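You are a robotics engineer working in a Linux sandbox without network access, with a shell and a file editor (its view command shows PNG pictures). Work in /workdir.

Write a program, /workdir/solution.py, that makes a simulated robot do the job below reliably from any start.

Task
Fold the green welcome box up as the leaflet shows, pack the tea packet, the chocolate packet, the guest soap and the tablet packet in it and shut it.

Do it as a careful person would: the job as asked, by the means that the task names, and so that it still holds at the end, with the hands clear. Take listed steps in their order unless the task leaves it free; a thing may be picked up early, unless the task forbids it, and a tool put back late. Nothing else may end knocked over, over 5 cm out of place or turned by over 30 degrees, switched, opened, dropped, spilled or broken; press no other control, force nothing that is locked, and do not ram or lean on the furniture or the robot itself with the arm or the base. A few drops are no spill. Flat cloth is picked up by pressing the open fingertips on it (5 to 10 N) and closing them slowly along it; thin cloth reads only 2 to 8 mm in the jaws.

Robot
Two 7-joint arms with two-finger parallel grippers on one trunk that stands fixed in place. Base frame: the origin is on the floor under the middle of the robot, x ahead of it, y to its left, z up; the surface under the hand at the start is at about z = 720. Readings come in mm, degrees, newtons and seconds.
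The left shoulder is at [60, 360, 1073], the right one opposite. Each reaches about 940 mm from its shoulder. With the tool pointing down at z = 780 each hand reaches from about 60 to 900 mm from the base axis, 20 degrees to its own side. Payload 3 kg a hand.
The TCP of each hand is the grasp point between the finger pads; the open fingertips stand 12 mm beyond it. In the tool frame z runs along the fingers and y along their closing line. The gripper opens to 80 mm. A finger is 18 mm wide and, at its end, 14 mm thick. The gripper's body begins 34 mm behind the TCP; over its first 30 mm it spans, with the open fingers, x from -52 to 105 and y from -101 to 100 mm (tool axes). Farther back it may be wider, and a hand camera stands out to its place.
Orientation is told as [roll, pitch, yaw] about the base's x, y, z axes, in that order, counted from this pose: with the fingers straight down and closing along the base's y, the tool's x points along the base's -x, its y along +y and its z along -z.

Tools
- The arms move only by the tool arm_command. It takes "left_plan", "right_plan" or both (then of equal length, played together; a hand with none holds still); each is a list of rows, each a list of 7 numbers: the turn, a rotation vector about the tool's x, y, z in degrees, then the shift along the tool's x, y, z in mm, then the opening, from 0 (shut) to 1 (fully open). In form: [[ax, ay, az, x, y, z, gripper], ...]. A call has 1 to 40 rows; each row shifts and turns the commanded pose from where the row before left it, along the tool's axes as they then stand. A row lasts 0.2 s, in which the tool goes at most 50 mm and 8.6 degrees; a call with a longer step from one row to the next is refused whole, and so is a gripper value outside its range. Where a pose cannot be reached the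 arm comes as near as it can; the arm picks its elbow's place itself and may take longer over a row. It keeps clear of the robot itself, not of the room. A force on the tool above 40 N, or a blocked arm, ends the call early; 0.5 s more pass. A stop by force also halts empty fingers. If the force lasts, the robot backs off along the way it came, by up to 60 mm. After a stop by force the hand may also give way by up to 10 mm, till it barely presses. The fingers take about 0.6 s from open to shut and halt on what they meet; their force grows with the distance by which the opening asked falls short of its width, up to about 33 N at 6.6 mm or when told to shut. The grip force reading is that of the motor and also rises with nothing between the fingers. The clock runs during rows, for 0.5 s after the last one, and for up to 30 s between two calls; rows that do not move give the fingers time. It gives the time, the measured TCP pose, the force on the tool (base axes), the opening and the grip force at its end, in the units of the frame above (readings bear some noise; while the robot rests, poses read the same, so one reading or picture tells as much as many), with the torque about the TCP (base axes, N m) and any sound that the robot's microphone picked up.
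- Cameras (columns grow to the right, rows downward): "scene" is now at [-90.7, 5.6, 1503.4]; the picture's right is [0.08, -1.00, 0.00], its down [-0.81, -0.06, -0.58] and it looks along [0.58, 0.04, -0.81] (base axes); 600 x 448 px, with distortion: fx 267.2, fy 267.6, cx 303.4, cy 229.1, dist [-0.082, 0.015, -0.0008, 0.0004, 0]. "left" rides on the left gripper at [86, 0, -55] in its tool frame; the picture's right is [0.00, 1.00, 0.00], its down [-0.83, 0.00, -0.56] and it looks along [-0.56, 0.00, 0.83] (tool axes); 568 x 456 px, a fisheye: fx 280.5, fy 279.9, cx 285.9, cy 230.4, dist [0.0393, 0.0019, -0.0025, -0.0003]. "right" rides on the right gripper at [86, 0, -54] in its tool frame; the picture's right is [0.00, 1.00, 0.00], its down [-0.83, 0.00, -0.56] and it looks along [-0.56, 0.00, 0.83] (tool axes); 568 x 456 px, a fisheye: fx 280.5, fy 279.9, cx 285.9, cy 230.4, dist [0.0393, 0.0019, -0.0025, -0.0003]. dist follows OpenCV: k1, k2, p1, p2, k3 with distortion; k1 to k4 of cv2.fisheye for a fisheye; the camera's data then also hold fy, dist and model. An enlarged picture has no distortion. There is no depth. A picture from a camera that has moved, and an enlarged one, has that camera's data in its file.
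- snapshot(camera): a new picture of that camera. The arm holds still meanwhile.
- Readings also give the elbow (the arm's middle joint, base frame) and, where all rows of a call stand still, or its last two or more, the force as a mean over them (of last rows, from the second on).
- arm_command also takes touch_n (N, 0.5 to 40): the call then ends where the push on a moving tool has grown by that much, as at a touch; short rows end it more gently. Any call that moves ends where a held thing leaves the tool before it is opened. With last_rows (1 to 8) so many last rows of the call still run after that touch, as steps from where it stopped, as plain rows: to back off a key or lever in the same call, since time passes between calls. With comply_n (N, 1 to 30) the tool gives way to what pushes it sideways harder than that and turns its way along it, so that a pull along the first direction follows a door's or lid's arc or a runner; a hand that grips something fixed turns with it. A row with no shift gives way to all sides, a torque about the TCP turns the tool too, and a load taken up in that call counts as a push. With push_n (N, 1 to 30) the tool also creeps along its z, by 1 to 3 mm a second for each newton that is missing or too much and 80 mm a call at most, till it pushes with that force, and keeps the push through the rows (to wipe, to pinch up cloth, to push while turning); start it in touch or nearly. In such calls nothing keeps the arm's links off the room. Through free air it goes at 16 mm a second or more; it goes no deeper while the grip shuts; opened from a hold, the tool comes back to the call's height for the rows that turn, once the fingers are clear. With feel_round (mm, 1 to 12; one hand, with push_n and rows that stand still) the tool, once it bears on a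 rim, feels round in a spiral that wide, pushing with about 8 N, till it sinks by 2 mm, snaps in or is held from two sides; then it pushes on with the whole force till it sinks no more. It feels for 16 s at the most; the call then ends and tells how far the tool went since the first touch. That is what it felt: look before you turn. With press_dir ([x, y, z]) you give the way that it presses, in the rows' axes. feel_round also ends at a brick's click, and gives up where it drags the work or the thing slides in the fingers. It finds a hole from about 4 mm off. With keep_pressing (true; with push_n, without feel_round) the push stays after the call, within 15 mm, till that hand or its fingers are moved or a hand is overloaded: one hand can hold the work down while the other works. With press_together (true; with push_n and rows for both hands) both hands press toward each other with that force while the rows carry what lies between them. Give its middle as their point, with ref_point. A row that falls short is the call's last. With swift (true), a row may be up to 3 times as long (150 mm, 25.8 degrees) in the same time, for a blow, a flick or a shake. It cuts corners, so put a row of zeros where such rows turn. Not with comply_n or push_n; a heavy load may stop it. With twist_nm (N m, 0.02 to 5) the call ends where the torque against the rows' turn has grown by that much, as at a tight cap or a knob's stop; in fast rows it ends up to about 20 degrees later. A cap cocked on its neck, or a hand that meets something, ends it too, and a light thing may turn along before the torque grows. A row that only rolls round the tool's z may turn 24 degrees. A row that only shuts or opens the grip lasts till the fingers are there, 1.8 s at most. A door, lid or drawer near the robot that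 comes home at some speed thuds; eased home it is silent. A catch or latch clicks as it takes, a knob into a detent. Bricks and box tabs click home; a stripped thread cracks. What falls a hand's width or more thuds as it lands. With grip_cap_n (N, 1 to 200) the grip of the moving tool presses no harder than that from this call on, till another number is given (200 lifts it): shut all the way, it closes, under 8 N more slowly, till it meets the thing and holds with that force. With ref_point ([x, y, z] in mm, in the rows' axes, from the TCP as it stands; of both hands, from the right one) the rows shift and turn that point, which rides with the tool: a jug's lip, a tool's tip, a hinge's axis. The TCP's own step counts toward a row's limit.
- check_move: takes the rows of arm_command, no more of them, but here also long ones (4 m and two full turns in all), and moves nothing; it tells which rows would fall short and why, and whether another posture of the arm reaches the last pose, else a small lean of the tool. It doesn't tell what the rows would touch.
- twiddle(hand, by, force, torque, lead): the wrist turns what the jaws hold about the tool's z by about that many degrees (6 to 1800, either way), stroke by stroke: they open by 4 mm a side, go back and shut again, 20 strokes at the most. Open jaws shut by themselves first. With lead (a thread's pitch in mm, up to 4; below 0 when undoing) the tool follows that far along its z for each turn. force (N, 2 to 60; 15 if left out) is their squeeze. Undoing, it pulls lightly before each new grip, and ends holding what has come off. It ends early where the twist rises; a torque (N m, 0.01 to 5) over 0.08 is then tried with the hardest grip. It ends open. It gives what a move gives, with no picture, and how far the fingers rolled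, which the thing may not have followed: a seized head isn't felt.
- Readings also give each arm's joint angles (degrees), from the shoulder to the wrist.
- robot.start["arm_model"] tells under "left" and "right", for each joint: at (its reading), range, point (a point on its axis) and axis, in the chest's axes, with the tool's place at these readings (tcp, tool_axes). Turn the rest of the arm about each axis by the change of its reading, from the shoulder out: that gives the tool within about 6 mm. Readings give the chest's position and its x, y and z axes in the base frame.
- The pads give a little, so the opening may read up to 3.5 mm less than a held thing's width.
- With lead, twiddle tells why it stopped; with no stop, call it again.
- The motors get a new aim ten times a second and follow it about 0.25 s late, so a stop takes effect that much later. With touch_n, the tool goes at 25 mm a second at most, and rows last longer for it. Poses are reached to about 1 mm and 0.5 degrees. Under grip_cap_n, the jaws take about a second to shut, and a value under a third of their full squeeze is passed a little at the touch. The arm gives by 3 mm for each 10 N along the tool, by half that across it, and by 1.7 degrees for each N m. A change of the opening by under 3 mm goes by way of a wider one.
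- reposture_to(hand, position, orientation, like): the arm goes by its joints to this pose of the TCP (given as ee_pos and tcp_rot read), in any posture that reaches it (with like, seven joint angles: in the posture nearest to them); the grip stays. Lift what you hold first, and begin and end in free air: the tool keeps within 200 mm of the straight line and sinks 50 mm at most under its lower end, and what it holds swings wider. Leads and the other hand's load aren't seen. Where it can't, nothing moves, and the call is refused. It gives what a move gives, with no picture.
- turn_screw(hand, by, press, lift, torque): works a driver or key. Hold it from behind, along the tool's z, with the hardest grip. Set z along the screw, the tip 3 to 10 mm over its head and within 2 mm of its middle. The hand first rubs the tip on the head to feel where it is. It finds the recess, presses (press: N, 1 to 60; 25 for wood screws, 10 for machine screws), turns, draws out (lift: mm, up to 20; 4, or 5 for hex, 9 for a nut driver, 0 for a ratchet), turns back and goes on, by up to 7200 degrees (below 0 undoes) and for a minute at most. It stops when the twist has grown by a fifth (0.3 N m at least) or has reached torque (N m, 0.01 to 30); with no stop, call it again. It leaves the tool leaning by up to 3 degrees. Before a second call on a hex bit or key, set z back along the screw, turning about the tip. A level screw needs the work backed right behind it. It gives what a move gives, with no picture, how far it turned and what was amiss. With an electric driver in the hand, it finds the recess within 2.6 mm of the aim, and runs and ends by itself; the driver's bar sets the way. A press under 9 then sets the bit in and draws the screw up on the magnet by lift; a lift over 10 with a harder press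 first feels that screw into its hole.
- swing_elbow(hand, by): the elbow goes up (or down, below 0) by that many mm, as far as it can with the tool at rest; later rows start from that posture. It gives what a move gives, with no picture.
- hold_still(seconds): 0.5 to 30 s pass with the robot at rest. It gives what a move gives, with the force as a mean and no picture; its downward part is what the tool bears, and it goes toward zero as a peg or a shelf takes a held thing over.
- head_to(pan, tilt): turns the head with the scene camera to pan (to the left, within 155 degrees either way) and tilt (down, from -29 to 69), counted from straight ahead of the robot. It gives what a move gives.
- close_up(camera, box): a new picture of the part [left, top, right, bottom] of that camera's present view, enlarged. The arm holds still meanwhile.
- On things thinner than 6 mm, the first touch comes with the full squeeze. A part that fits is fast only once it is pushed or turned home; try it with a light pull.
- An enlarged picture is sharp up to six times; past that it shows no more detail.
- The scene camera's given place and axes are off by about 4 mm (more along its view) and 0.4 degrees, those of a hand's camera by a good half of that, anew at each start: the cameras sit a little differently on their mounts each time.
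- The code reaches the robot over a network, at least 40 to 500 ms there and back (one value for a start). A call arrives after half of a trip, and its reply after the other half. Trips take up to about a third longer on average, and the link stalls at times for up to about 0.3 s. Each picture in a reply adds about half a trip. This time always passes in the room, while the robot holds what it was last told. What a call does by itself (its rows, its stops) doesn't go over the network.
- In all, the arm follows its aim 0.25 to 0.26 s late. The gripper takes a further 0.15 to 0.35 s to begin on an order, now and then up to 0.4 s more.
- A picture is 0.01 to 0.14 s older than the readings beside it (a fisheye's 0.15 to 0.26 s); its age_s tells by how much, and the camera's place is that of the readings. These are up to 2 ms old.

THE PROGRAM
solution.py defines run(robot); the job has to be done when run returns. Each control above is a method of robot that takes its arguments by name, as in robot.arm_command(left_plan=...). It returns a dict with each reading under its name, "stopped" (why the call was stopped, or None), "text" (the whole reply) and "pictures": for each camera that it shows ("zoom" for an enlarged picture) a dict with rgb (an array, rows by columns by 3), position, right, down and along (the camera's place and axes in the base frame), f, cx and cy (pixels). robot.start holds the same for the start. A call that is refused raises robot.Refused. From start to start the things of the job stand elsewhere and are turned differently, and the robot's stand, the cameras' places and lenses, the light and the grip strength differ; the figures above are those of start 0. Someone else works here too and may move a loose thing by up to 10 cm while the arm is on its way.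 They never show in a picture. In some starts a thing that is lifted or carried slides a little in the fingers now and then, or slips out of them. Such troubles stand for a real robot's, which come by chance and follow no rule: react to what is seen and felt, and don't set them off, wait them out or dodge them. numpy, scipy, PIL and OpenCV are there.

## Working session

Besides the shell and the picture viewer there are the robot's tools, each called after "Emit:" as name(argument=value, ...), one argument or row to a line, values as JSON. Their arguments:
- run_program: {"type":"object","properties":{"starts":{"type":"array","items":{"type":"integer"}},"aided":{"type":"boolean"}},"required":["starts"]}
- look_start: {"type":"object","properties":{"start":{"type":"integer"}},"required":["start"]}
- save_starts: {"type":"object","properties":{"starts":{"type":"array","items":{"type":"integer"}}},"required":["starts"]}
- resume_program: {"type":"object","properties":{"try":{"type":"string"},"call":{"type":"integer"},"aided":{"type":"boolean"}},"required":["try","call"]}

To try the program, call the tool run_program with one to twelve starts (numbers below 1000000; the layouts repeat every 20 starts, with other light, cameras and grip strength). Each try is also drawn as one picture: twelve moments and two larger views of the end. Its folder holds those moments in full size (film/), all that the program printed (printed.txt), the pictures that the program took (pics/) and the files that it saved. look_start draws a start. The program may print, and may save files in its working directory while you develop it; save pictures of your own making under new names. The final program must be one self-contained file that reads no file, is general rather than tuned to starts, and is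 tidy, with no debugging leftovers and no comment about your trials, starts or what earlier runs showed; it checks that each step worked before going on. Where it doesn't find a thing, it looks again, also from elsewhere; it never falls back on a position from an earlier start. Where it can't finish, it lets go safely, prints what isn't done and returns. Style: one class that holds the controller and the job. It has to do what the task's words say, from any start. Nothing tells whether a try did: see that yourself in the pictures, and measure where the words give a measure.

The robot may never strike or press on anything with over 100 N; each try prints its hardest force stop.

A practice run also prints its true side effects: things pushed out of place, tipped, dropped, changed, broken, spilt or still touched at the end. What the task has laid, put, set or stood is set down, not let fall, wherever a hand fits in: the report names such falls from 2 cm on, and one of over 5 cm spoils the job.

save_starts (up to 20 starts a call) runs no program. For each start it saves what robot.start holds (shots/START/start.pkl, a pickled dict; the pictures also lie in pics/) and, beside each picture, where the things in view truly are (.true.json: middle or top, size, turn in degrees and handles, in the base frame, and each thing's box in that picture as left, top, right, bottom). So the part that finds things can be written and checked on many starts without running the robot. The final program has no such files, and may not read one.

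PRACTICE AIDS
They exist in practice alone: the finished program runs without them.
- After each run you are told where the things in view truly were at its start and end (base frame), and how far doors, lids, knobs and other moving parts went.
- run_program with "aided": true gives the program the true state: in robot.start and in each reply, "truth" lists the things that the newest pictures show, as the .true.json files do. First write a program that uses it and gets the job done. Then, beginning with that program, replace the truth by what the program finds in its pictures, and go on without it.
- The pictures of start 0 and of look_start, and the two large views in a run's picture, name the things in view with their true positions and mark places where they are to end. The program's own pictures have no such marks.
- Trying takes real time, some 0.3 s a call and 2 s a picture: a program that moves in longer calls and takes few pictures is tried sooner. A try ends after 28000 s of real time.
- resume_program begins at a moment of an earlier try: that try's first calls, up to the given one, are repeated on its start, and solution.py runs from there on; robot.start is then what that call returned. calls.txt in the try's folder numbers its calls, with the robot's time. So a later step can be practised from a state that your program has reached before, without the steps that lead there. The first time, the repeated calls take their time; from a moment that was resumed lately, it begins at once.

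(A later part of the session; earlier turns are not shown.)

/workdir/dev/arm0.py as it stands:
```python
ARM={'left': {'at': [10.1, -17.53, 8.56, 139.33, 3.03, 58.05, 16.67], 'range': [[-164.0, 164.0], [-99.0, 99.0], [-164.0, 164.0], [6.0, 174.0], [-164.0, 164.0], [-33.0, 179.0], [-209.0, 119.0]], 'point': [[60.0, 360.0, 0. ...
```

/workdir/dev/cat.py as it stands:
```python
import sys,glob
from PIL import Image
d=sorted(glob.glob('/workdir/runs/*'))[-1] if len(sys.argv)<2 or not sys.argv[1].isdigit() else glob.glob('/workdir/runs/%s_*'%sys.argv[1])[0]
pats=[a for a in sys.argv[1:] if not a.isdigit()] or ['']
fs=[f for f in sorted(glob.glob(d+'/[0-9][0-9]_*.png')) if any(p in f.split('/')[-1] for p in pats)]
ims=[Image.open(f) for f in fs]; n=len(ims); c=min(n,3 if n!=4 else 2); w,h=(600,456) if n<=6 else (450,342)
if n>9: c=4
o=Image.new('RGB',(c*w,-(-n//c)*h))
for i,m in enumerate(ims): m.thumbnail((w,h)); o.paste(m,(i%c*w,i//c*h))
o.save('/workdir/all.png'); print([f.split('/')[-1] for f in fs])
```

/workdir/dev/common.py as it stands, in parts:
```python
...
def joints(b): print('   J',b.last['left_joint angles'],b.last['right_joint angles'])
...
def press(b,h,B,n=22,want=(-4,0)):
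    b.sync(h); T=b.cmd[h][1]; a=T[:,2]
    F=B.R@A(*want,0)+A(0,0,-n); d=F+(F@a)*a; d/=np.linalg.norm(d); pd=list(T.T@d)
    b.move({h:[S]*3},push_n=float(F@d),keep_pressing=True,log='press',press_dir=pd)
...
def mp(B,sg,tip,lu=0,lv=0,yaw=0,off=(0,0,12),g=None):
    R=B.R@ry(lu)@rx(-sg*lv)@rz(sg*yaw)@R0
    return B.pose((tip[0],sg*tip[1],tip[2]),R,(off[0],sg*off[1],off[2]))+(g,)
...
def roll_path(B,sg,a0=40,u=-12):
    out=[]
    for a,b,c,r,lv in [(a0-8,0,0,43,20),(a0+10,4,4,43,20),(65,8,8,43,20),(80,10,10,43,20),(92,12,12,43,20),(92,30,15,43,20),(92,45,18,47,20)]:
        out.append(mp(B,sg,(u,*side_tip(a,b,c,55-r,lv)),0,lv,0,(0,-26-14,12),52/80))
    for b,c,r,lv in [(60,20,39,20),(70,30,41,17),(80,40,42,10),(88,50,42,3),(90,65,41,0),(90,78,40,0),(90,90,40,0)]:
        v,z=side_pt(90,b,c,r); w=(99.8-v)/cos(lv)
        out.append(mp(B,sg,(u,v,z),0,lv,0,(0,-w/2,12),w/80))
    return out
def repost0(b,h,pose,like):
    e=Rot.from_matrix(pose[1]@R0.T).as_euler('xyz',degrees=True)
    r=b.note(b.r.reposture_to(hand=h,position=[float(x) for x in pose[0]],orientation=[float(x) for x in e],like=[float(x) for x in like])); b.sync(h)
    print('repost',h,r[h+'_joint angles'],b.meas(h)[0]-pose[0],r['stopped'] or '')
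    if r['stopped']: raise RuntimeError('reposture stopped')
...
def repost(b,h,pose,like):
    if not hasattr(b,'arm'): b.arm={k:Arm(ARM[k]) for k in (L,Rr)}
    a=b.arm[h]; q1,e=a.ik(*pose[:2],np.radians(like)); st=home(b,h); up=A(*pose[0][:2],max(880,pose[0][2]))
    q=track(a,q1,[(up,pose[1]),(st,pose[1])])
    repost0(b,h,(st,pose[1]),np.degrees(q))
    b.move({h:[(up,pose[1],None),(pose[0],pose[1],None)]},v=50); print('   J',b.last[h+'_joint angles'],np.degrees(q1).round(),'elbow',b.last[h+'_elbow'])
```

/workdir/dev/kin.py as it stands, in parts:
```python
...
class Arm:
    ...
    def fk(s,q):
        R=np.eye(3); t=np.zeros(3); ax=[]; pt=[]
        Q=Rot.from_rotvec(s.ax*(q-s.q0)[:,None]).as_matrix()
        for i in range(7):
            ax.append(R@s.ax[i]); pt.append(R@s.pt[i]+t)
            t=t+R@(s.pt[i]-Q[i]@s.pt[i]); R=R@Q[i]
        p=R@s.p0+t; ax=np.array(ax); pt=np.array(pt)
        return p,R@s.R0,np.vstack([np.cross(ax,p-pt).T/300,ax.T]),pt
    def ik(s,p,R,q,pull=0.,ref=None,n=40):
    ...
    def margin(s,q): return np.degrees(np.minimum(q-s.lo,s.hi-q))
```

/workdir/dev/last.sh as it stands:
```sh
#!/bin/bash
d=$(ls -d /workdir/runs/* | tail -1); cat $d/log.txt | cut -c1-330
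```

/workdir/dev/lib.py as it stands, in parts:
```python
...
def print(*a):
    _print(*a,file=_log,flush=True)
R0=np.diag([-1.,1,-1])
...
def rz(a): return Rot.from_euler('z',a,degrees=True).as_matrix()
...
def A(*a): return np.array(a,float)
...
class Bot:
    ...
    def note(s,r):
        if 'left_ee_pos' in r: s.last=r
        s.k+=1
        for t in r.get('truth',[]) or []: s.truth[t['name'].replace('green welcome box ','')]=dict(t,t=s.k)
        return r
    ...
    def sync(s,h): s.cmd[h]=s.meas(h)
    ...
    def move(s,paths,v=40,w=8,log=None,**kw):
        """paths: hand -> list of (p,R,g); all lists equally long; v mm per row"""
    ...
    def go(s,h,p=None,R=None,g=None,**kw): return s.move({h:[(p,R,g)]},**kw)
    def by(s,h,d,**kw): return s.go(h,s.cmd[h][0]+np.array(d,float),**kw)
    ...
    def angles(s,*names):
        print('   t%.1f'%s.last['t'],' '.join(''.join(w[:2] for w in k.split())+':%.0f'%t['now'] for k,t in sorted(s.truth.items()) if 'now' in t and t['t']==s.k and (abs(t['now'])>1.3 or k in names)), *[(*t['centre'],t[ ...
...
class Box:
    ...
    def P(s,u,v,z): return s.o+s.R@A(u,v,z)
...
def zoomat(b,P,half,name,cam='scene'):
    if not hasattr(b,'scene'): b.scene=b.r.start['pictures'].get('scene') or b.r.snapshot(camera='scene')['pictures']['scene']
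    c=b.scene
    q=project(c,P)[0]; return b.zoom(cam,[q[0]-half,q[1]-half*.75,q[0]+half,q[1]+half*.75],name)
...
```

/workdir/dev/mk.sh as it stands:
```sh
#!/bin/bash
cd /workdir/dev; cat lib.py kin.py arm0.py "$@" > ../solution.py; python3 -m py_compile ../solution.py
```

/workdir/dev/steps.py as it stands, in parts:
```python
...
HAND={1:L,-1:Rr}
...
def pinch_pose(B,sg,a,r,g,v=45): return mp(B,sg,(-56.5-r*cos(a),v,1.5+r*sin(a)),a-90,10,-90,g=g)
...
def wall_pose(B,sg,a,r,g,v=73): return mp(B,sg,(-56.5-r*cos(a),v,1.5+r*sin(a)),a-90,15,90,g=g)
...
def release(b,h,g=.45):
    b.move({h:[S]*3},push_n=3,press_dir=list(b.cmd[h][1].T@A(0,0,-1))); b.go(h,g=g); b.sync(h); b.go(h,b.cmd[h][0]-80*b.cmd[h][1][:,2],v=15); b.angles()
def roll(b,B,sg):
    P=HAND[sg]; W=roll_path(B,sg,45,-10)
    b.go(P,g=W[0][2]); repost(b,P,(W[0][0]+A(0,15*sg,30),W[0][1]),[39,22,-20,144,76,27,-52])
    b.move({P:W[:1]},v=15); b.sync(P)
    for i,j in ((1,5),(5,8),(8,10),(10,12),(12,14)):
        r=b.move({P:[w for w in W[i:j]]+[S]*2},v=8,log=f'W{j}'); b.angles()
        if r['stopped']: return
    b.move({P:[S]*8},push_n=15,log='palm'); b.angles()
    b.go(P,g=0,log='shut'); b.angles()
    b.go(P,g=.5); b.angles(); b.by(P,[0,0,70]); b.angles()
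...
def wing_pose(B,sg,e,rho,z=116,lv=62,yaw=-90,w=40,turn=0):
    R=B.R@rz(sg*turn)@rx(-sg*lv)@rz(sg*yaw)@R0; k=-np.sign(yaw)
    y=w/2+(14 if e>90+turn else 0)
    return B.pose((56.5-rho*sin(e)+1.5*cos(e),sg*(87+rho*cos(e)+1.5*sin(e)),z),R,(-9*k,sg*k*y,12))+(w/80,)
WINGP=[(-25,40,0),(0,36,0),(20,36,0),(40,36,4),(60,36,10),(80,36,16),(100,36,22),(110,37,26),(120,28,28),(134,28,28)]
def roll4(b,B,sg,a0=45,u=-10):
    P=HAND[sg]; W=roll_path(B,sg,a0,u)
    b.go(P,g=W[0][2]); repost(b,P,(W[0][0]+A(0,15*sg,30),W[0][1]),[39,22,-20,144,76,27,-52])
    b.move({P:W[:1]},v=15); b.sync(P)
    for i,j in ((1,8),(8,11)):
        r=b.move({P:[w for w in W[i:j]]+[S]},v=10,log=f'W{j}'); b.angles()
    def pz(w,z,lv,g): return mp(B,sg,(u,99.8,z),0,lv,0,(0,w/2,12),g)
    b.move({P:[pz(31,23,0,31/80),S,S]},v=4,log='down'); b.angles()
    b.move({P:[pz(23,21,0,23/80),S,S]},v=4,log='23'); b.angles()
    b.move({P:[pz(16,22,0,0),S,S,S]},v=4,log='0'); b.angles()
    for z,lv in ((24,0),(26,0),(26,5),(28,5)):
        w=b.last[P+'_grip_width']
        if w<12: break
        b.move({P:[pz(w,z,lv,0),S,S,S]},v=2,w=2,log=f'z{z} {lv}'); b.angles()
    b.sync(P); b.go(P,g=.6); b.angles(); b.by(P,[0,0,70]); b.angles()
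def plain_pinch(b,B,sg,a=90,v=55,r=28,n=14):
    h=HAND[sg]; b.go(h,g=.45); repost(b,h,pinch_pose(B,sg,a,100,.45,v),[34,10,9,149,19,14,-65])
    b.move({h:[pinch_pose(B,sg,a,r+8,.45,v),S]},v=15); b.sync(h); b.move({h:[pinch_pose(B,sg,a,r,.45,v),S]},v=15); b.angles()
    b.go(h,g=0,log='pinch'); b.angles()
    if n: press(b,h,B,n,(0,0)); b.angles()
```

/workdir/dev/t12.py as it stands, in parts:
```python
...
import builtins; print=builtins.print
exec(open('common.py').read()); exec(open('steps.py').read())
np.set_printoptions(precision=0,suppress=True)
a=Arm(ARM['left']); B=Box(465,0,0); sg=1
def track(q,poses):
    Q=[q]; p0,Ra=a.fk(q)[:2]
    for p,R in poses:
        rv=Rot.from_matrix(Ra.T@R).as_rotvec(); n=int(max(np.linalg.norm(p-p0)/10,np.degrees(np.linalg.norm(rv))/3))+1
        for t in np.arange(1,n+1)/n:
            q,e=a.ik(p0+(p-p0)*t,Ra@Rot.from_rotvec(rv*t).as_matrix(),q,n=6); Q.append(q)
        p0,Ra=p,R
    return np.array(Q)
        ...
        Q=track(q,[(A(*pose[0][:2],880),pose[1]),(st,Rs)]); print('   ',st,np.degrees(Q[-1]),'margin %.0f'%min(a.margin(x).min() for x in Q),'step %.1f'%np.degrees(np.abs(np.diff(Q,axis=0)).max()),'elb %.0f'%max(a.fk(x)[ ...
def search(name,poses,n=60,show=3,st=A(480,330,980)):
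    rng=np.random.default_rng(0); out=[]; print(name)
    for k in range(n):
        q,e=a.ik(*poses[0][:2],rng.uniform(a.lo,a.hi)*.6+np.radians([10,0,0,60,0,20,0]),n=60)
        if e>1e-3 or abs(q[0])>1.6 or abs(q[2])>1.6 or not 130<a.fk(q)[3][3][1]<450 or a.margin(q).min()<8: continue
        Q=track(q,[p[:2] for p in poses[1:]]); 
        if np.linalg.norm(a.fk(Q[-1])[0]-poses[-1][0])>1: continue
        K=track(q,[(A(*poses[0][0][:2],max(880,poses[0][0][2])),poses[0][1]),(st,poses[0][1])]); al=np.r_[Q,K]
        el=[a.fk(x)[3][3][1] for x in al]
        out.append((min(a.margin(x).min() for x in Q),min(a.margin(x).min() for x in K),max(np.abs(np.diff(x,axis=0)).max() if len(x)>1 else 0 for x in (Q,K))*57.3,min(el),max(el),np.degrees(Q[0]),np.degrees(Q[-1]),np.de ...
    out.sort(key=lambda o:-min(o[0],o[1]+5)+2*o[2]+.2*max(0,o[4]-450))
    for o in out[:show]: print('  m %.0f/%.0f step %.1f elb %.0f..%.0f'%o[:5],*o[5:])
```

```bash
cd /workdir/dev; ./last.sh; python3 cat.py
```

```text
   t432.7 bawa:90 frwa:91 lebaea:85 lefrea:86 leouwa:35 lewato:8 riinwa:100 riouwa:90 riwato:80 tufl:1 (468.0, 0.0, 721.0, -90.0, 0)
   J [-130.5, 61.6, 125.3, 158.2, -56.1, 63.7, -135.8] [76.6, 21.8, -38.6, 139.4, 30.5, 27.0, 12.3]
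repost left [-4.9, -31.3, -1.4, 154.1, -0.9, 57.0, -5.3] [ 0.3 -0.3  0.3] 
   t444.2 bawa:90 frwa:91 lebaea:85 lefrea:86 leouwa:35 lewato:8 riinwa:100 riouwa:90 riwato:80 tufl:1 (468.0, 0.0, 721.0, -90.0, 0)
repost right [13.2, -14.3, -12.2, 149.0, 10.1, 45.4, -95.7] [ 0.  -0.2  0.2] 
   J [31.4, 13.0, 9.8, 147.4, 21.3, 14.2, -69.8] [ 31.  13.  10. 147.  22.  15. -70.] elbow [179.0, -271.6, 1360.4]
   t456.6 bawa:90 frwa:91 lebaea:85 lefrea:86 leouwa:35 lewato:8 riinwa:100 riouwa:90 riwato:80 tufl:1 (468.0, 0.0, 721.0, -90.0, 0)
t458.0 pinch r [411.7 -56.7 761.2] err[ 0.2  0.4 -0.1] 0.4d F[ 0.4 -0.2  1. ] g2.5 
   t458.0 bawa:90 frwa:91 lebaea:85 lefrea:86 leouwa:35 lewato:8 riinwa:99 riouwa:90 riwato:80 tufl:1 (468.0, 0.0, 722.0, -90.0, 1)
t459.3 press r [412.2 -56.3 761.2] err[0. 0. 0.] 0.0d F[-2.9 -3.3 14.2] g2.5 
   t459.3 bawa:90 frwa:91 lebaea:85 lefrea:86 leouwa:35 lewato:8 riinwa:99 riouwa:90 riwato:80 tufl:1 (468.0, 1.0, 722.0, -90.0, 0)
repost left [29.2, -15.6, -31.3, 149.1, 16.5, 45.9, -13.0] [-0.4  0.2  0.4] 
   J [37.2, 17.9, -21.7, 147.6, 71.3, 27.6, -51.0] [ 38.  18. -23. 147.  71.  28. -51.] elbow [214.6, 282.4, 1352.1]
t473.0 W8 l [460.1  81.9 795.9] err[2.1 0.7 0.7] 0.2d F[0.7 2.2 1.1] g48.1 
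   t473.0 bawa:90 frwa:90 lebaea:90 lefrea:90 leinwa:10 leouwa:90 lewato:68 riinwa:99 riouwa:90 riwato:80 tufl:1 (469.0, 1.0, 722.0, -90.0, 0)
t475.2 W11 l [461.1  82.5 770.9] err[3.1 0.8 9.3] 6.7d F[0.3 7.2 4. ] g38.5  left hand out of reach, approached as far as the arm can: row 5 (row 5: the arm would meet the other arm; short by 8.0 mm and 7.0 degrees)
   t475.2 bawa:90 frwa:90 lebaea:90 lefrea:90 leinwa:23 leouwa:90 lewato:99 riinwa:99 riouwa:90 riwato:80 tufl:1 (470.0, 0.0, 721.0, -91.0, 0)
t477.4 down l [461.1  84.7 765.3] err[ 3.1  0.4 10.3] 6.5d F[0.7 7.7 6.3] g31.5 
   t477.4 bawa:90 frwa:90 lebaea:90 lefrea:90 leinwa:39 leouwa:90 lewato:99 riinwa:99 riouwa:90 riwato:80 tufl:1 (470.0, 0.0, 721.0, -91.0, 0)
t478.8 23 l [461.3  88.1 763.4] err[ 3.3 -0.2 10.4] 6.6d F[2.1 7.2 8.1] g23.0 
   t478.8 bawa:90 frwa:90 lebaea:90 lefrea:90 leinwa:54 leouwa:90 lewato:99 riinwa:99 riouwa:90 riwato:80 tufl:1 (470.0, -1.0, 721.0, -91.0, 0)
t480.8 0 l [460.5  90.8 762.5] err[ 2.5 -1.   8.5] 7.0d F[1.2 6.4 3. ] g18.6 
   t480.8 bawa:90 frwa:90 lebaea:90 lefrea:90 leinwa:62 leouwa:89 lewato:98 riinwa:99 riouwa:90 riwato:80 tufl:1 (470.0, -1.0, 721.0, -91.0, 0)
t482.4 z24 0 l [460.5  90.9 762.5] err[2.5 0.4 6.5] 7.0d F[0.6 7.9 0.1] g18.6 
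   t482.4 bawa:90 frwa:90 lebaea:90 lefrea:90 leinwa:63 leouwa:89 lewato:98 riinwa:99 riouwa:90 riwato:80 tufl:1 (470.0, -1.0, 721.0, -91.0, 0)
t483.8 z26 0 l [459.9  91.  763.1] err[1.9 0.5 5.1] 6.8d F[1.4 6.7 0.1] g18.6 
   t483.8 bawa:90 frwa:90 lebaea:90 lefrea:90 leinwa:64 leouwa:89 lewato:97 riinwa:99 riouwa:90 riwato:80 tufl:1 (469.0, -1.0, 722.0, -90.0, 0)
t485.7 z26 5 l [459.6  93.9 764.3] err[1.6 2.3 5.5] 6.0d F[1.  9.4 0.2] g14.6 
   t485.7 bawa:90 frwa:90 lebaea:90 lefrea:90 leinwa:92 leouwa:89 lewato:78 riinwa:99 riouwa:90 riwato:80 tufl:1 (469.0, -1.0, 722.0, -90.0, 0)
t487.3 z28 5 l [459.4  94.5 765.3] err[1.4 0.9 4.7] 5.8d F[ 0.6  6.1 -2. ] g14.6 
   t487.3 bawa:90 frwa:90 lebaea:90 lefrea:90 leinwa:92 leouwa:89 lewato:77 riinwa:99 riouwa:90 riwato:80 tufl:1 (469.0, 0.0, 722.0, -90.0, 1)
   t488.7 bawa:90 frwa:90 lebaea:89 lefrea:89 leinwa:63 leouwa:84 lewato:68 riinwa:99 riouwa:90 riwato:80 tufl:1 (469.0, 1.0, 722.0, -90.0, 0)
   t489.9 bawa:90 frwa:90 lebaea:86 lefrea:87 leinwa:51 leouwa:51 lewato:57 riinwa:99 riouwa:90 riwato:80 tufl:1 (469.0, 1.0, 722.0, -90.0, 0)
   t494.6 bawa:90 frwa:90 lebaea:86 lefrea:87 leinwa:51 leouwa:51 lewato:57 riinwa:99 riouwa:90 riwato:80 tufl:1 (468.0, 1.0, 721.0, -90.0, 0)
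   t498.7 bawa:90 frwa:90 lebaea:86 lefrea:87 leinwa:51 leouwa:51 lewato:57 riinwa:99 riouwa:90 riwato:80 tufl:1 (468.0, 1.0, 721.0, -90.0, 0)
['01_end.png']
```

```bash
cd /workdir/dev; python3 - <<'E'
s=open('steps.py').read()
s=s[:s.index('def plain_pinch')]+'''def pp(B,sg,r,g,v=62,lv=22): return mp(B,sg,(-56.5,v,1.5+r),0,lv,-90,g=g)
def plain_pinch(b,B,sg,r=32,n=14):
    h=HAND[sg]; b.go(h,g=.45); repost(b,h,pp(B,sg,100,.45),[20,15,10,147,45,10,-100])
    b.move({h:[pp(B,sg,r+8,.45),S]},v=15); b.sync(h); b.move({h:[pp(B,sg,r,.45),S]},v=15); b.angles()
    b.go(h,g=0,log='pinch'); b.angles()
    if n: press(b,h,B,n,(0,0)); b.angles()
def wing(b,B,sg):
    h=HAND[sg]; W=[wing_pose(B,sg,e,rho,turn=t) for e,rho,t in WINGP]; b.go(h,g=.5)
    repost(b,h,(W[0][0]+A(0,50*sg,20),W[0][1]),[14,25,-3,133,89,62,-155])
    b.move({h:[W[0],S]},v=15); b.sync(h)
    for i,j in ((1,3),(3,4),(4,5),(5,6),(6,8),(8,10)):
        r=b.move({h:W[i:j]+[S]},v=8,log='e%d'%WINGP[j-1][0]); b.angles()
        if r['stopped']: break
    b.note(b.r.hold_still(seconds=3)); zoomat(b,B.P(30,0,90),60,'wing')
    b.move({h:W[:2:-1]},v=15); b.angles(); b.by(h,[0,60*sg,30]); b.angles()
'''
open('steps.py','w').write(s)
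E
cat > t13.py <<'E'
from t12 import *
search('front out',[pp(B,1,100,.45),pp(B,1,30,.45)],80,4)
search('wing',[wing_pose(B,1,e,rho,turn=t) for e,rho,t in WINGP],80,4)
E
python3 t13.py
```

```text
front out
  m 25/20 step 2.3 elb 303..338 [   1.   15.   40.  149.   53.    9. -103.] [  -2.   33.   43.  144.   55.   -4. -112.] [ -20.  -13.   17.  148.   34.   52. -116.]
  m 26/20 step 2.4 elb 300..341 [   3.   15.   39.  148.   54.    9. -103.] [  -1.   33.   42.  144.   58.   -4. -114.] [ -18.  -13.   15.  148.   33.   51. -116.]
  m 26/20 step 2.4 elb 298..343 [   5.   15.   37.  148.   55.   10. -104.] [  -0.   33.   42.  143.   60.   -4. -116.] [ -17.  -13.   14.  148.   33.   51. -115.]
  m 26/20 step 2.4 elb 286..352 [  11.   14.   31.  148.   59.   11. -107.] [   5.   31.   37.  141.   71.   -1. -124.] [  -9.  -13.    7.  148.   31.   50. -114.]
wing
  m 24/32 step 5.1 elb 264..386 [  27.   26.  -17.  133.   92.   67. -155.] [  37.   18.   -8.  146.  140.   50. -166.] [  15.    0.  -33.  142.   59.   79. -143.]
  m 24/32 step 5.1 elb 265..386 [  26.   26.  -16.  133.   92.   66. -155.] [  37.   18.   -7.  146.  140.   50. -166.] [  14.    0.  -32.  142.   59.   79. -143.]
  m 24/32 step 5.1 elb 265..386 [  26.   26.  -16.  133.   92.   66. -155.] [  36.   18.   -7.  146.  140.   50. -166.] [  14.    0.  -32.  142.   59.   79. -143.]
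  m 24/32 step 5.1 elb 266..386 [  26.   26.  -16.  133.   92.   66. -155.] [  36.   18.   -7.  146.  140.   49. -166.] [  14.    0.  -32.  142.   59.   79. -143.]
```

```bash
cd /workdir/dev; sed -i 's/\[20,15,10,147,45,10,-100\]/[5,15,37,148,55,10,-104]/; s/\[14,25,-3,133,89,62,-155\]/[20,25,-9,133,90,64,-155]/' steps.py
cat > e42.py <<'E'
def run(robot):
    b=Bot(robot); B=Box(468,0,0)
    release(b,L); b.by(L,[0,60,100]); b.go(L,A(400,250,980),rz(100)@b.cmd[L][1]); b.go(L,A(420,400,1040)); joints(b)
    repost0(b,L,(A(420,400,1040),R0),[0,-20,0,150,0,50,0]); b.angles()
    plain_pinch(b,B,-1)
    roll4(b,B,1,33)
    if b.truth['left outer wall']['now']>85: wing(b,B,1)
    zoomat(b,B.P(0,0,30),60,'end')
E
./mk.sh common.py steps.py e42.py && echo OK
```

```text
OK
```

Emit:
resume_program(
  try="059_start0",
  call=214,
  aided=true,
)

```text
start 0: the program ran to its end; ended at 481 s after 29 calls; force stops 0; side effects: wb box front is still touched; picture: runs/065_start0/film.png
truly, at the start (base frame, mm): green welcome box middle [365.0, 25.0, 721.0], turned -89.0 degrees; tea packet middle [620.0, 201.0, 731.0], turned 140.0 degrees; green welcome box inside top [369.0, 25.0, 723.0], turned -89.0 degrees; chocolate packet middle [545.0, 311.0, 728.0], turned -176.0 degrees; guest soap middle [633.0, -224.0, 729.0], turned -53.0 degrees; tablet packet middle [533.0, -238.0, 729.0], turned 161.0 degrees; green welcome box right lid wing middle [539.0, -80.0, 721.0], turned to 0.0 degrees (shut 90.0, open 0.0); green welcome box right back ear middle [453.0, -93.0, 721.0], turned to 0.0 degrees (shut 90.0, open 0.0); welcome box leaflet middle [800.0, -64.0, 853.0], turned -91.0 degrees; green welcome box right inner wall middle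 [370.0, -169.0, 721.0], turned to 0.0 degrees (shut 90.0, open 0.0); green welcome box left back ear middle [447.0, 147.0, 721.0], turned to 0.0 degrees (shut 90.0, open 0.0); green welcome box right wall top middle [369.0, -136.0, 721.0], turned to 0.0 degrees (shut 90.0, open 0.0); green welcome box left lid wing middle [533.0, 138.0, 721.0], turned to 0.0 degrees (shut 90.0, open 0.0); green welcome box left inner wall middle [360.0, 218.0, 721.0], turned to 0.0 degrees (shut 90.0, open 0.0); green welcome box left wall top middle [361.0, 185.0, 721.0], turned to 0.0 degrees (shut 90.0, open 0.0); green welcome box right outer wall middle [368.0, -103.0, 721.0], turned to -0.0 degrees (shut 90.0, open 0.0)
truly, at the end (base frame, mm): green welcome box middle [469.0, 1.0, 722.0], turned -90.0 degrees; green welcome box inside top [473.0, 1.0, 723.0], turned -90.0 degrees; chocolate packet middle [545.0, 311.0, 728.0], turned -176.0 degrees; tablet packet middle [549.0, -246.0, 729.0], turned 156.0 degrees; green welcome box right inner wall middle [469.0, -91.0, 753.0], turned to 99.3 degrees (shut 90.0, open 0.0); green welcome box right wall top middle [469.0, -95.0, 781.0], turned to 79.9 degrees (shut 90.0, open 0.0); green welcome box front wall middle [412.0, 0.0, 751.0], turned to 89.8 degrees (shut 90.0, open 0.0); green welcome box right outer wall middle [469.0, -98.0, 751.0], turned to 89.6 degrees (shut 90.0, open 0.0); green welcome box left lid wing middle [526.0, 109.0, 836.0], turned to -1.2 degrees (shut 90.0, open 0.0); green welcome box left inner wall middle [469.0, 127.0, 802.0], turned to 1.5 degrees (shut 90.0, open 0.0); green welcome box left wall top middle [469.0, 135.0, 771.0], turned to 53.8 degrees (shut 90.0, open 0.0); green welcome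 box lid middle [525.0, 1.0, 836.0], turned to 0.6 degrees (shut 90.0, open 0.0); green welcome box left front ear middle [437.0, 97.0, 750.0], turned to 86.5 degrees (shut 90.0, open 0.0); green welcome box left back ear middle [501.0, 97.0, 750.0], turned to 86.4 degrees (shut 90.0, open 0.0); green welcome box tuck flap middle [524.0, 1.0, 916.0], turned to 1.4 degrees (shut 90.0, open 0.0); green welcome box left outer wall middle [469.0, 118.0, 745.0], turned to 50.6 degrees (shut 90.0, open 0.0)
truly, parts that move: green welcome box right lid wing turns from 90 (shut) to 0 (open) degrees: 0 at the start, 0 to 0 on the way, 0 at the end; green welcome box right back ear turns from 90 (shut) to 0 (open) degrees: 0 at the start, 0 to 0 on the way, 0 at the end; green welcome box right inner wall turns from 90 (shut) to 0 (open) degrees: 0 at the start, 0 to 99.5 on the way, 99.3 at the end; green welcome box left back ear turns from 90 (shut) to 0 (open) degrees: 0 at the start, 0 to 90.4 on the way, 86.4 at the end; green welcome box right wall top turns from 90 (shut) to 0 (open) degrees: 0 at the start, 0 to 79.9 on the way, 79.9 at the end; green welcome box left lid wing turns from 90 (shut) to 0 (open) degrees: 0 at the start, -1.3 to 0 on the way, -1.2 at the end; green welcome box left inner wall turns from 90 (shut) to 0 (open) degrees: 0 at the start, -1 to 10.7 on the way, 1.5 at the end; green welcome box left wall top turns from 90 (shut) to 0 (open) degrees: 0 at the start, 0 to 105 on the way, 53.8 at the end
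```

```bash
cd /workdir/dev; ./last.sh; python3 cat.py
```

```text
   t432.7 bawa:90 frwa:91 lebaea:85 lefrea:86 leouwa:35 lewato:8 riinwa:100 riouwa:90 riwato:80 tufl:1 (468.0, 0.0, 721.0, -90.0, 0)
   J [-130.5, 61.6, 125.3, 158.2, -56.1, 63.7, -135.8] [76.6, 21.8, -38.6, 139.4, 30.5, 27.0, 12.3]
repost left [-4.9, -31.3, -1.4, 154.1, -0.9, 57.0, -5.3] [ 0.3 -0.3  0.3] 
   t444.2 bawa:90 frwa:91 lebaea:85 lefrea:86 leouwa:35 lewato:8 riinwa:100 riouwa:90 riwato:80 tufl:1 (468.0, 0.0, 721.0, -90.0, 0)
repost right [-14.2, -13.0, 11.4, 147.7, 32.2, 51.0, -114.8] [0.2 0.  0.1] 
   J [8.6, 14.2, 32.9, 147.8, 57.6, 10.8, -106.4] [   5.   15.   37.  148.   55.   10. -104.] elbow [197.2, -294.5, 1362.0]
   t456.6 bawa:90 frwa:91 lebaea:85 lefrea:86 leouwa:35 lewato:8 riinwa:100 riouwa:90 riwato:80 tufl:1 (468.0, 0.0, 721.0, -90.0, 0)
t457.9 pinch r [411.6 -65.2 764.5] err[ 0.1  1.3 -0.1] 0.2d F[-0.9  0.3  0.1] g2.9 
   t457.9 bawa:90 frwa:91 lebaea:85 lefrea:86 leouwa:35 lewato:8 riinwa:99 riouwa:90 riwato:80 tufl:1 (468.0, 1.0, 722.0, -90.0, 1)
t459.1 press r [411.9 -65.1 764.3] err[0. 0. 0.] 0.0d F[0.7 1.4 7.7] g2.9 
   t459.1 bawa:90 frwa:91 lebaea:85 lefrea:86 leouwa:35 lewato:8 riinwa:99 riouwa:90 riwato:80 tufl:1 (468.0, 1.0, 722.0, -90.0, 1)
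repost left [29.1, -15.4, -31.3, 148.9, 16.9, 46.3, -13.1] [-0.1  0.   0.3] 
   J [37.1, 17.9, -21.4, 147.6, 71.5, 27.0, -51.1] [ 38.  18. -23. 147.  71.  28. -51.] elbow [213.3, 281.6, 1348.6]
t472.9 W8 l [460.   81.7 796.6] err[2.  0.5 1.4] 0.2d F[0.6 0.5 1.4] g48.8 
   t472.9 bawa:90 frwa:90 lebaea:90 lefrea:90 leinwa:11 leouwa:90 lewato:66 riinwa:99 riouwa:90 riwato:80 tufl:1 (469.0, 1.0, 722.0, -90.0, 0)
t473.8 W11 l [459.9  81.7 796.6] err[ 1.9  0.  35. ] 16.9d F[0.7 1.2 2. ] g48.8  left hand out of reach, approached as far as the arm can: row 1 (row 1: the arm would meet the other arm; short by 7.0 mm and 2.0 degrees)
   t473.8 bawa:90 frwa:90 lebaea:90 lefrea:90 leinwa:10 leouwa:90 lewato:66 riinwa:99 riouwa:90 riwato:80 tufl:1 (469.0, 1.0, 721.0, -90.0, 0)
t475.1 down l [460.6  85.7 796. ] err[ 2.6  1.4 41. ] 19.6d F[ 3.5  7.6 -0.7] g35.2  left hand out of reach, approached as far as the arm can: row 1 (row 1: the arm would meet the other arm; short by 3.0 mm and 2.0 degrees)
   t475.1 bawa:90 frwa:90 lebaea:90 lefrea:90 leinwa:10 leouwa:90 lewato:68 riinwa:99 riouwa:90 riwato:80 tufl:1 (469.0, -1.0, 722.0, -90.0, 0)
t476.6 23 l [461.5  88.7 793.7] err[ 3.5  0.4 40.7] 19.5d F[2.9 8.6 0.2] g24.7 
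   t476.6 bawa:90 frwa:90 lebaea:90 lefrea:90 leinwa:8 leouwa:90 lewato:73 riinwa:99 riouwa:90 riwato:80 tufl:1 (469.0, -3.0, 722.0, -91.0, 0)
t478.1 0 l [461.4  90.8 795.6] err[ 3.4 -1.  41.6] 19.8d F[2.8 6.8 6.7] g0.0 
   t478.1 bawa:90 frwa:90 lebaea:90 lefrea:90 leinwa:2 leouwa:90 lewato:73 riinwa:99 riouwa:90 riwato:80 tufl:1 (471.0, -4.0, 721.0, -91.0, 0)
   t479.6 bawa:90 frwa:90 lebaea:88 lefrea:88 leouwa:66 lewato:105 riinwa:99 riouwa:90 riwato:80 tufl:1 (471.0, -4.0, 721.0, -91.0, 0)
   t480.6 bawa:90 frwa:90 lebaea:86 lefrea:86 leinwa:2 leouwa:51 lewato:54 riinwa:99 riouwa:90 riwato:80 tufl:1 (469.0, 0.0, 722.0, -90.0, 0)
['01_end.png']
```

```bash
cd /workdir/dev; cat > t13.py <<'E'
from t12 import *
aR=Arm(ARM['right']); B=Box(468,0,0)
def tr(arm,q,poses):
    import t12; a0=t12.a; t12.a=arm; Q=t12.track(np.radians(q),[p[:2] for p in poses]); t12.a=a0; return Q[-1]
def segs(arm,q):
    p,R,J,pt=arm.fk(q); return dict(elbow=pt[3],wrist=pt[4],l7=pt[6]-R[:,2]*107,flange=pt[6],tcp=p)
W=roll_path(B,1,33,-10)
for nm,qR,pR,qL,pL in [('064',[31.4,13,9.8,147.4,21.3,14.2,-69.8],[pinch_pose(B,-1,90,28,0,55)],[37.2,17.9,-21.7,147.6,71.3,27.6,-51],W[:10]),
  ('065',[8.6,14.2,32.9,147.8,57.6,10.8,-106.4],[pp(B,-1,32,0)],[37.1,17.9,-21.4,147.6,71.5,27,-51.1],W[:8])]:
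    qr=tr(aR,qR,pR); ql=tr(a,qL,pL); sr,sl=segs(aR,qr),segs(a,ql); print(nm,np.degrees(qr),np.degrees(ql))
    for k in sr: print('  ',k,sl[k],sr[k],'%.0f'%np.linalg.norm(sl[k]-sr[k]))
qL=tr(a,[-44.2,32.6,69.2,150.8,-98,19.9,-159.9],[wall_pose(B,1,91,17,0)]); qR=tr(aR,[41.2,13.6,-24.5,149.4,66.3,27,-44.7],roll_path(B,-1,45,-10))
sr,sl=segs(aR,qR),segs(a,qL); print('059',np.degrees(qR),np.degrees(qL))
for k in sr: print('  ',k,sl[k],sr[k],'%.0f'%np.linalg.norm(sl[k]-sr[k]))
E
python3 t13.py
```

```text
064 [ 29.  26.  13. 144.  25.   4. -74.] [ 58.  28. -18. 136.  57.  19. -12.]
   elbow [ 197.  190. 1316.] [ 236. -243. 1322.] 434
   wrist [372.  97. 977.] [ 327. -117.  961.] 219
   l7 [458. 115. 974.] [411. -93. 965.] 214
   flange [458.  97. 868.] [411. -74. 860.] 177
   tcp [458.  79. 770.] [411. -57. 761.] 144
065 [   4.   31.   38.  142.   66.   -1. -120.] [ 50.  22. -12. 138.  71.  21. -28.]
   elbow [ 199.  222. 1335.] [ 274. -295. 1310.] 523
   wrist [ 381.  112. 1004.] [ 336. -103.  973.] 222
   l7 [458. 152. 990.] [ 412. -144.  957.] 301
   flange [458. 115. 889.] [ 412. -104.  857.] 226
   tcp [458.  81. 795.] [412. -66. 765.] 158
059 [ 68.  33. -27. 136.  45.  21.   1.] [ -34.   54.   53.  138.  -85.   25. -181.]
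   elbow [ 333.  464. 1220.] [ 182. -158. 1299.] 645
   wrist [413. 215. 927.] [370. -96. 960.] 316
   l7 [415. 130. 950.] [458. -95. 960.] 229
   flange [414. 102. 847.] [458. -95. 853.] 202
   tcp [412.  76. 750.] [458. -95. 753.] 177
```

```bash
cd /workdir/dev; python3 - <<'E'
s=open('t12.py').read()
s=s[:s.index('def search(')]+'''def wr(q):
    p,R,J,pt=a.fk(q); return np.array([pt[4],pt[6]-R[:,2]*90,(pt[3]+2*pt[4])/3])
def gap(Q,Qo):
    X=np.concatenate([wr(q) for q in Q[::3]]+[wr(Q[-1])]); Y=np.concatenate([wr(q) for q in Qo])*A(1,-1,1)
    return np.linalg.norm(X[:,None]-Y[None],axis=2).min()
def search(name,poses,n=60,show=3,st=A(480,330,980),other=None,want=250,el=(150,450),seed=0):
    rng=np.random.default_rng(seed); out=[]; print(name); seen=[]
    for k in range(n):
        q,e=a.ik(*poses[0][:2],rng.uniform(a.lo,a.hi)*.6+np.radians([10,0,0,60,0,20,0]),n=60)
        if e>1e-3 or abs(q[0])>1.6 or abs(q[2])>1.6 or not el[0]<a.fk(q)[3][3][1]<el[1] or a.margin(q).min()<8 or any(np.abs(q-x).max()<.1 for x in seen): continue
        seen.append(q); Q=track(q,[p[:2] for p in poses[1:]]); 
        if np.linalg.norm(a.fk(Q[-1])[0]-poses[-1][0])>1: continue
        K=track(q,[(A(*poses[0][0][:2],max(880,poses[0][0][2])),poses[0][1]),(st,poses[0][1])]); al=np.r_[Q,K]
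        e=[a.fk(x)[3][3][1] for x in al]; g=gap(Q,other) if other is not None else 999
        out.append((min(a.margin(x).min() for x in Q),min(a.margin(x).min() for x in K),max(np.abs(np.diff(x,axis=0)).max() if len(x)>1 else 0 for x in (Q,K))*57.3,min(e),max(e),g,np.degrees(Q[0]),np.degrees(Q[-1]),np.degrees(K[-1]),wr(Q[-1])[0]))
    out.sort(key=lambda o:-min(o[0],o[1]+5,20)+1.5*o[2]+.2*max(0,o[4]-el[1])+.5*max(0,want-o[5]))
    for o in out[:show]: print('  m %.0f/%.0f step %.1f elb %.0f..%.0f gap %.0f'%o[:6],*o[6:])
    return out
'''
open('t12.py','w').write(s)
E
cat > t13.py <<'E'
from t12 import *
B=Box(468,0,0); W=roll_path(B,1,33,-10)
ro=np.radians([[68,33,-27,136,45,21,1],[50,22,-12,138,71,21,-28]])
o=search('roll',W,150,8,other=np.radians([[4,31,38,142,66,-1,-120]]),want=300)
for lv,v in ((10,55),(15,62),(22,62)):
  search('front out %d'%lv,[pp(B,1,100,.45,v,lv),pp(B,1,30,.45,v,lv)],150,4,other=ro,want=270)
top=(wall_pose(B,1,77,100,.45,70)[0],wall_pose(B,1,92,100,.45,70)[1])
search('wall in',[top,wall_pose(B,1,85,75,.45,73),wall_pose(B,1,77,50,.45,73),wall_pose(B,1,77,17,.45,73),wall_pose(B,1,93,17,.45,73)],200,8,other=ro,want=270)
E
python3 t13.py
```

```text
roll
  m 24/21 step 5.5 elb 213..382 gap 230 [-19.  26.  33. 148.  48.   8. -37.] [ 43.  28.  -7. 138.  14.  14.  23.] [-26. -14.  24. 148.  34.  52. -25.] [377. 130. 960.]
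  m 23/21 step 5.7 elb 218..395 gap 230 [-23.  27.  36. 149.  41.   6. -31.] [ 41.  28.  -6. 138.  11.  14.  25.] [-33. -15.  31. 147.  36.  53. -27.] [378. 132. 960.]
  m 22/20 step 5.7 elb 228..421 gap 230 [-30.  29.  40. 151.  24.   4. -18.] [ 37.  28.  -2. 139.   5.  14.  30.] [-53. -20.  50. 147.  43.  57. -32.] [382. 139. 960.]
  m 23/21 step 5.7 elb 222..407 gap 230 [-27.  28.  38. 150.  34.   5. -26.] [ 40.  28.  -4. 139.   9.  14.  27.] [-41. -16.  38. 147.  38.  54. -29.] [380. 135. 960.]
  m 25/21 step 5.3 elb 209..368 gap 228 [-13.  25.  29. 148.  54.   9. -41.] [ 45.  28.  -9. 138.  17.  14.  21.] [-19. -14.  17. 148.  32.  51. -24.] [376. 127. 960.]
  m 25/20 step 4.9 elb 201..353 gap 223 [ -3.  24.  19. 146.  63.  13. -47.] [ 49.  29. -11. 138.  22.  15.  18.] [ -8. -13.   6. 148.  29.  49. -22.] [374. 122. 960.]
  m 26/20 step 5.1 elb 195..361 gap 219 [  4.  23.  13. 146.  67.  16. -50.] [ 51.  29. -13. 138.  25.  15.  15.] [ -1. -13.  -1. 148.  27.  49. -20.] [373. 118. 960.]
  m 26/20 step 5.1 elb 190..369 gap 215 [ 11.  23.   7. 145.  70.  18. -51.] [ 54.  29. -15. 137.  28.  16.  13.] [  5. -13.  -7. 148.  25.  48. -19.] [372. 115. 960.]
front out 10
  m 26/20 step 1.7 elb 254..363 gap 191 [ 22.  13.  18. 148.  16.  14. -65.] [ 24.  26.  16. 145.  14.   4. -66.] [  3. -14.  -2. 149.  13.  46. -98.] [331. 128. 961.]
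  m 27/20 step 1.9 elb 245..374 gap 191 [ 30.  13.  12. 147.  21.  14. -69.] [ 28.  26.  14. 144.  23.   4. -73.] [ 11. -14. -10. 149.  11.  45. -96.] [327. 119. 963.]
  m 27/20 step 1.9 elb 237..383 gap 191 [ 35.  13.   6. 147.  24.  15. -72.] [ 31.  25.  11. 144.  30.   5. -78.] [ 17. -15. -16. 149.   9.  45. -95.] [325. 111. 964.]
  m 27/20 step 2.0 elb 220..402 gap 191 [ 47.  13.  -5. 147.  31.  16. -77.] [ 40.  25.   5. 142.  43.   7. -88.] [ 29. -16. -28. 149.   4.  45. -91.] [324.  96. 967.]
front out 15
  m 25/20 step 1.9 elb 277..348 gap 214 [ 11.  14.  29. 149.  29.  11. -79.] [ 13.  28.  27. 146.  27.  -0. -82.] [  -9.  -14.    9.  149.   23.   48. -107.] [324. 131. 960.]
  m 26/20 step 1.9 elb 261..366 gap 214 [ 24.  13.  18. 148.  38.  12. -85.] [ 19.  27.  24. 144.  43.   2. -94.] [   4.  -14.   -5.  149.   19.   47. -104.] [324. 113. 965.]
  m 24/20 step 2.2 elb 285..335 gap 214 [  4.  14.  35. 150.  22.  10. -74.] [ 10.  28.  28. 147.  17.  -1. -73.] [ -19.  -14.   18.  148.   26.   49. -109.] [327. 143. 957.]
  m 24/21 step 2.7 elb 291..323 gap 214 [ -1.  15.  39. 150.  16.   9. -69.] [  8.  28.  28. 147.  10.  -1. -68.] [ -27.  -15.   26.  148.   29.   50. -111.] [330. 151. 954.]
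front out 22
  m 24/21 step 2.6 elb 300..326 gap 237 [-11.  18.  50. 150.  39.   6. -92.] [ -5.  34.  43. 147.  35.  -6. -95.] [ -38.  -15.   35.  147.   39.   54. -120.] [324. 137. 957.]
  m 23/22 step 3.5 elb 274..338 gap 237 [-15.  20.  53. 151.  30.   4. -85.] [ -6.  34.  42. 148.  26.  -6. -88.] [ -49.  -18.   46.  147.   43.   57. -123.] [324. 147. 953.]
  m 25/21 step 2.4 elb 311..326 gap 229 [ -6.  17.  46. 149.  45.   7. -97.] [  -4.   34.   43.  146.   43.   -5. -102.] [ -29.  -14.   26.  147.   36.   53. -118.] [325. 128. 961.]
  m 26/20 step 2.4 elb 298..344 gap 209 [   5.   15.   37.  148.   55.   10. -104.] [   0.   33.   41.  143.   59.   -3. -116.] [ -16.  -13.   13.  148.   33.   51. -115.] [332. 109. 969.]
wall in
  m 10/17 step 5.6 elb 260..335 gap 223 [  2.  13.  39. 153.  29.  10. 102.] [  8.  30.  28. 146.  21.   2. 102.] [-20. -13.  19. 147.  25.  51.  72.] [337. 147. 950.]
  m 9/19 step 6.0 elb 267..345 gap 223 [  8.  12.  33. 152.  34.  11.  98.] [ 11.  30.  27. 145.  30.   3.  95.] [-12. -13.  12. 147.  23.  50.  74.] [336. 137. 952.]
  m 8/19 step 6.6 elb 270..354 gap 223 [ 15.  11.  28. 152.  38.  12.  95.] [ 15.  29.  24. 144.  39.   4.  87.] [ -5. -13.   5. 147.  21.  50.  75.] [336. 126. 955.]
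  m 5/9 step 5.7 elb 251..320 gap 223 [ -8.  14.  46. 154.  18.   9. 110.] [  4.  31.  29. 146.   7.   1. 113.] [-35. -15.  34. 147.  30.  53.  69.] [342. 162. 945.]
  m 4/18 step 11.1 elb 241..369 gap 201 [ 26.  10.  17. 151.  43.  13.  91.] [ 28.  27.  14. 141.  57.   8.  74.] [  6. -13.  -7. 148.  18.  49.  78.] [339. 106. 960.]
  m 25/17 step 13.0 elb 147..449 gap 159 [ 76.  12. -31. 149.  60.  21.  79.] [ 63.  29. -20. 138.  78.  22.  62.] [ 50. -20. -51. 148.  -1.  47.  92.] [347.  90. 965.]
  m 25/17 step 14.7 elb 157..435 gap 155 [ 69.  12. -24. 149.  58.  20.  81.] [ 56.  28. -13. 139.  75.  19.  63.] [ 45. -19. -46. 148.   2.  47.  89.] [346.  91. 964.]
  m 24/18 step 17.8 elb 170..417 gap 150 [ 60.  11. -15. 150.  55.  18.  83.] [ 45.  27.  -2. 139.  69.  15.  66.] [ 38. -16. -38. 148.   7.  47.  86.] [344.  95. 963.]
```

```bash
cd /workdir/dev; python3 - <<'E'
s=open('steps.py').read()
i=s.index('def roll4')
s=s[:i]+s[i:].replace('[39,22,-20,144,76,27,-52]','[-23,25,36,149,41,8,-31]').replace('[5,15,37,148,55,10,-104]','[-11,18,50,150,39,6,-92]')
open('steps.py','w').write(s)
E
cat > t13.py <<'E'
from t12 import *
B=Box(468,0,0)
search('wing',[wing_pose(B,1,e,rho,turn=t) for e,rho,t in WINGP],120,5,other=np.radians([[-5,34,43,147,35,-6,-95]]),want=270)
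W=roll_path(B,1,33,-10); p=(W[0][0]+A(0,15,30),W[0][1]); q,e=a.ik(*p,np.radians([-23,25,36,149,41,8,-31])); Q=track(q,[w[:2] for w in W]); print(np.degrees(Q[::6]),wr(Q[-1]),gap(Q,np.radians([[-5,34,43,147,35,-6,-95]])))
E
python3 t13.py; ./mk.sh common.py steps.py e42.py && echo OK
```

```text
wing
  m 22/32 step 4.4 elb 204..384 gap 319 [  56.   36.  -47.  133.  101.   82. -153.] [  72.   23.  -41.  147.  142.   57. -156.] [  58.    0.  -76.  142.   59.   79. -143.] [ 367.  177. 1002.]
  m 23/32 step 4.6 elb 224..385 gap 321 [  48.   32.  -39.  133.   98.   77. -154.] [  62.   21.  -31.  146.  141.   55. -159.] [  43.    0.  -61.  142.   59.   79. -143.] [ 371.  178. 1004.]
  m 24/32 step 4.9 elb 246..385 gap 324 [  37.   28.  -28.  133.   95.   71. -154.] [  49.   19.  -19.  146.  140.   52. -163.] [  28.    0.  -46.  142.   59.   79. -143.] [ 376.  180. 1005.]
  m 24/32 step 5.1 elb 265..386 gap 326 [  26.   26.  -16.  132.   92.   66. -154.] [  36.   18.   -7.  145.  140.   49. -166.] [  14.    0.  -32.  142.   59.   79. -143.] [ 380.  182. 1006.]
  m 25/32 step 5.2 elb 277..386 gap 327 [  19.   25.   -8.  132.   90.   63. -154.] [  28.   18.    1.  145.  139.   48. -168.] [   6.    0.  -24.  142.   59.   79. -143.] [ 383.  183. 1007.]
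[[-25.  20.  37. 151.  41.  12. -31.]
 [-22.  24.  37. 150.  42.   8. -29.]
 [-18.  17.  38. 150.  42.  12. -22.]
 [-12.  16.  38. 149.  40.  13. -14.]
 [ -4.  20.  36. 145.  36.  10.  -6.]
 [  9.  26.  26. 142.  31.   6.   1.]
 [ 38.  27.  -2. 138.  14.  13.  23.]] [[ 378.  132.  960.]
 [ 458.   95.  943.]
 [ 329.  161. 1077.]] 232.31183063755486
OK
```

Emit:
resume_program(
  try="059_start0",
  call=214,
  aided=true,
)

```text
start 0: the program ran to its end; ended at 487 s after 31 calls; force stops 0; side effects: wb box front is still touched; picture: runs/066_start0/film.png
truly, at the start (base frame, mm): green welcome box middle [365.0, 25.0, 721.0], turned -89.0 degrees; tea packet middle [620.0, 201.0, 731.0], turned 140.0 degrees; green welcome box inside top [369.0, 25.0, 723.0], turned -89.0 degrees; chocolate packet middle [545.0, 311.0, 728.0], turned -176.0 degrees; guest soap middle [633.0, -224.0, 729.0], turned -53.0 degrees; tablet packet middle [533.0, -238.0, 729.0], turned 161.0 degrees; green welcome box right lid wing middle [539.0, -80.0, 721.0], turned to 0.0 degrees (shut 90.0, open 0.0); green welcome box right back ear middle [453.0, -93.0, 721.0], turned to 0.0 degrees (shut 90.0, open 0.0); welcome box leaflet middle [800.0, -64.0, 853.0], turned -91.0 degrees; green welcome box right inner wall middle [370.0, -169.0, 721.0], turned to 0.0 degrees (shut 90.0, open 0.0); green welcome box left back ear middle [447.0, 147.0, 721.0], turned to 0.0 degrees (shut 90.0, open 0.0); green welcome box right wall top middle [369.0, -136.0, 721.0], turned to 0.0 degrees (shut 90.0, open 0.0); green welcome box left lid wing middle [533.0, 138.0, 721.0], turned to 0.0 degrees (shut 90.0, open 0.0); green welcome box left inner wall middle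 [360.0, 218.0, 721.0], turned to 0.0 degrees (shut 90.0, open 0.0); green welcome box left wall top middle [361.0, 185.0, 721.0], turned to 0.0 degrees (shut 90.0, open 0.0); green welcome box right outer wall middle [368.0, -103.0, 721.0], turned to -0.0 degrees (shut 90.0, open 0.0)
truly, at the end (base frame, mm): green welcome box middle [468.0, 1.0, 722.0], turned -90.0 degrees; green welcome box inside top [472.0, 1.0, 723.0], turned -90.0 degrees; chocolate packet middle [545.0, 311.0, 728.0], turned -176.0 degrees; green welcome box left inner wall middle [468.0, 106.0, 782.0], turned to 58.4 degrees (shut 90.0, open 0.0); green welcome box right inner wall middle [469.0, -90.0, 753.0], turned to 99.4 degrees (shut 90.0, open 0.0); green welcome box right wall top middle [468.0, -94.0, 781.0], turned to 79.8 degrees (shut 90.0, open 0.0); green welcome box right outer wall middle [469.0, -98.0, 751.0], turned to 89.6 degrees (shut 90.0, open 0.0); green welcome box front wall middle [412.0, 1.0, 751.0], turned to 90.1 degrees (shut 90.0, open 0.0); green welcome box left lid wing middle [525.0, 110.0, 836.0], turned to -1.2 degrees (shut 90.0, open 0.0); green welcome box left wall top middle [468.0, 135.0, 771.0], turned to 55.2 degrees (shut 90.0, open 0.0); green welcome box left front ear middle [437.0, 97.0, 750.0], turned to 86.7 degrees (shut 90.0, open 0.0); green welcome box left outer wall middle [468.0, 118.0, 745.0], turned to 51.3 degrees (shut 90.0, open 0.0); green welcome box left back ear middle [500.0, 97.0, 750.0], turned to 86.5 degrees (shut 90.0, open 0.0); green welcome box lid middle [525.0, 1.0, 836.0], turned to 0.7 degrees (shut 90.0, open 0.0); green welcome box back wall middle [525.0, 1.0, 751.0], turned to 89.8 degrees (shut 90.0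, open 0.0); green welcome box right lid wing middle [525.0, -108.0, 836.0], turned to 0.1 degrees (shut 90.0, open 0.0)
truly, parts that move: green welcome box right lid wing turns from 90 (shut) to 0 (open) degrees: 0 at the start, 0 to 0.1 on the way, 0.1 at the end; green welcome box right back ear turns from 90 (shut) to 0 (open) degrees: 0 at the start, 0 to 0 on the way, 0 at the end; green welcome box right inner wall turns from 90 (shut) to 0 (open) degrees: 0 at the start, 0 to 99.5 on the way, 99.4 at the end; green welcome box left back ear turns from 90 (shut) to 0 (open) degrees: 0 at the start, 0 to 90 on the way, 86.5 at the end; green welcome box right wall top turns from 90 (shut) to 0 (open) degrees: 0 at the start, 0 to 79.8 on the way, 79.8 at the end; green welcome box left lid wing turns from 90 (shut) to 0 (open) degrees: 0 at the start, -1.3 to 0 on the way, -1.2 at the end; green welcome box left inner wall turns from 90 (shut) to 0 (open) degrees: 0 at the start, 0 to 110.2 on the way, 58.4 at the end; green welcome box left wall top turns from 90 (shut) to 0 (open) degrees: 0 at the start, 0 to 99.3 on the way, 55.2 at the end
```

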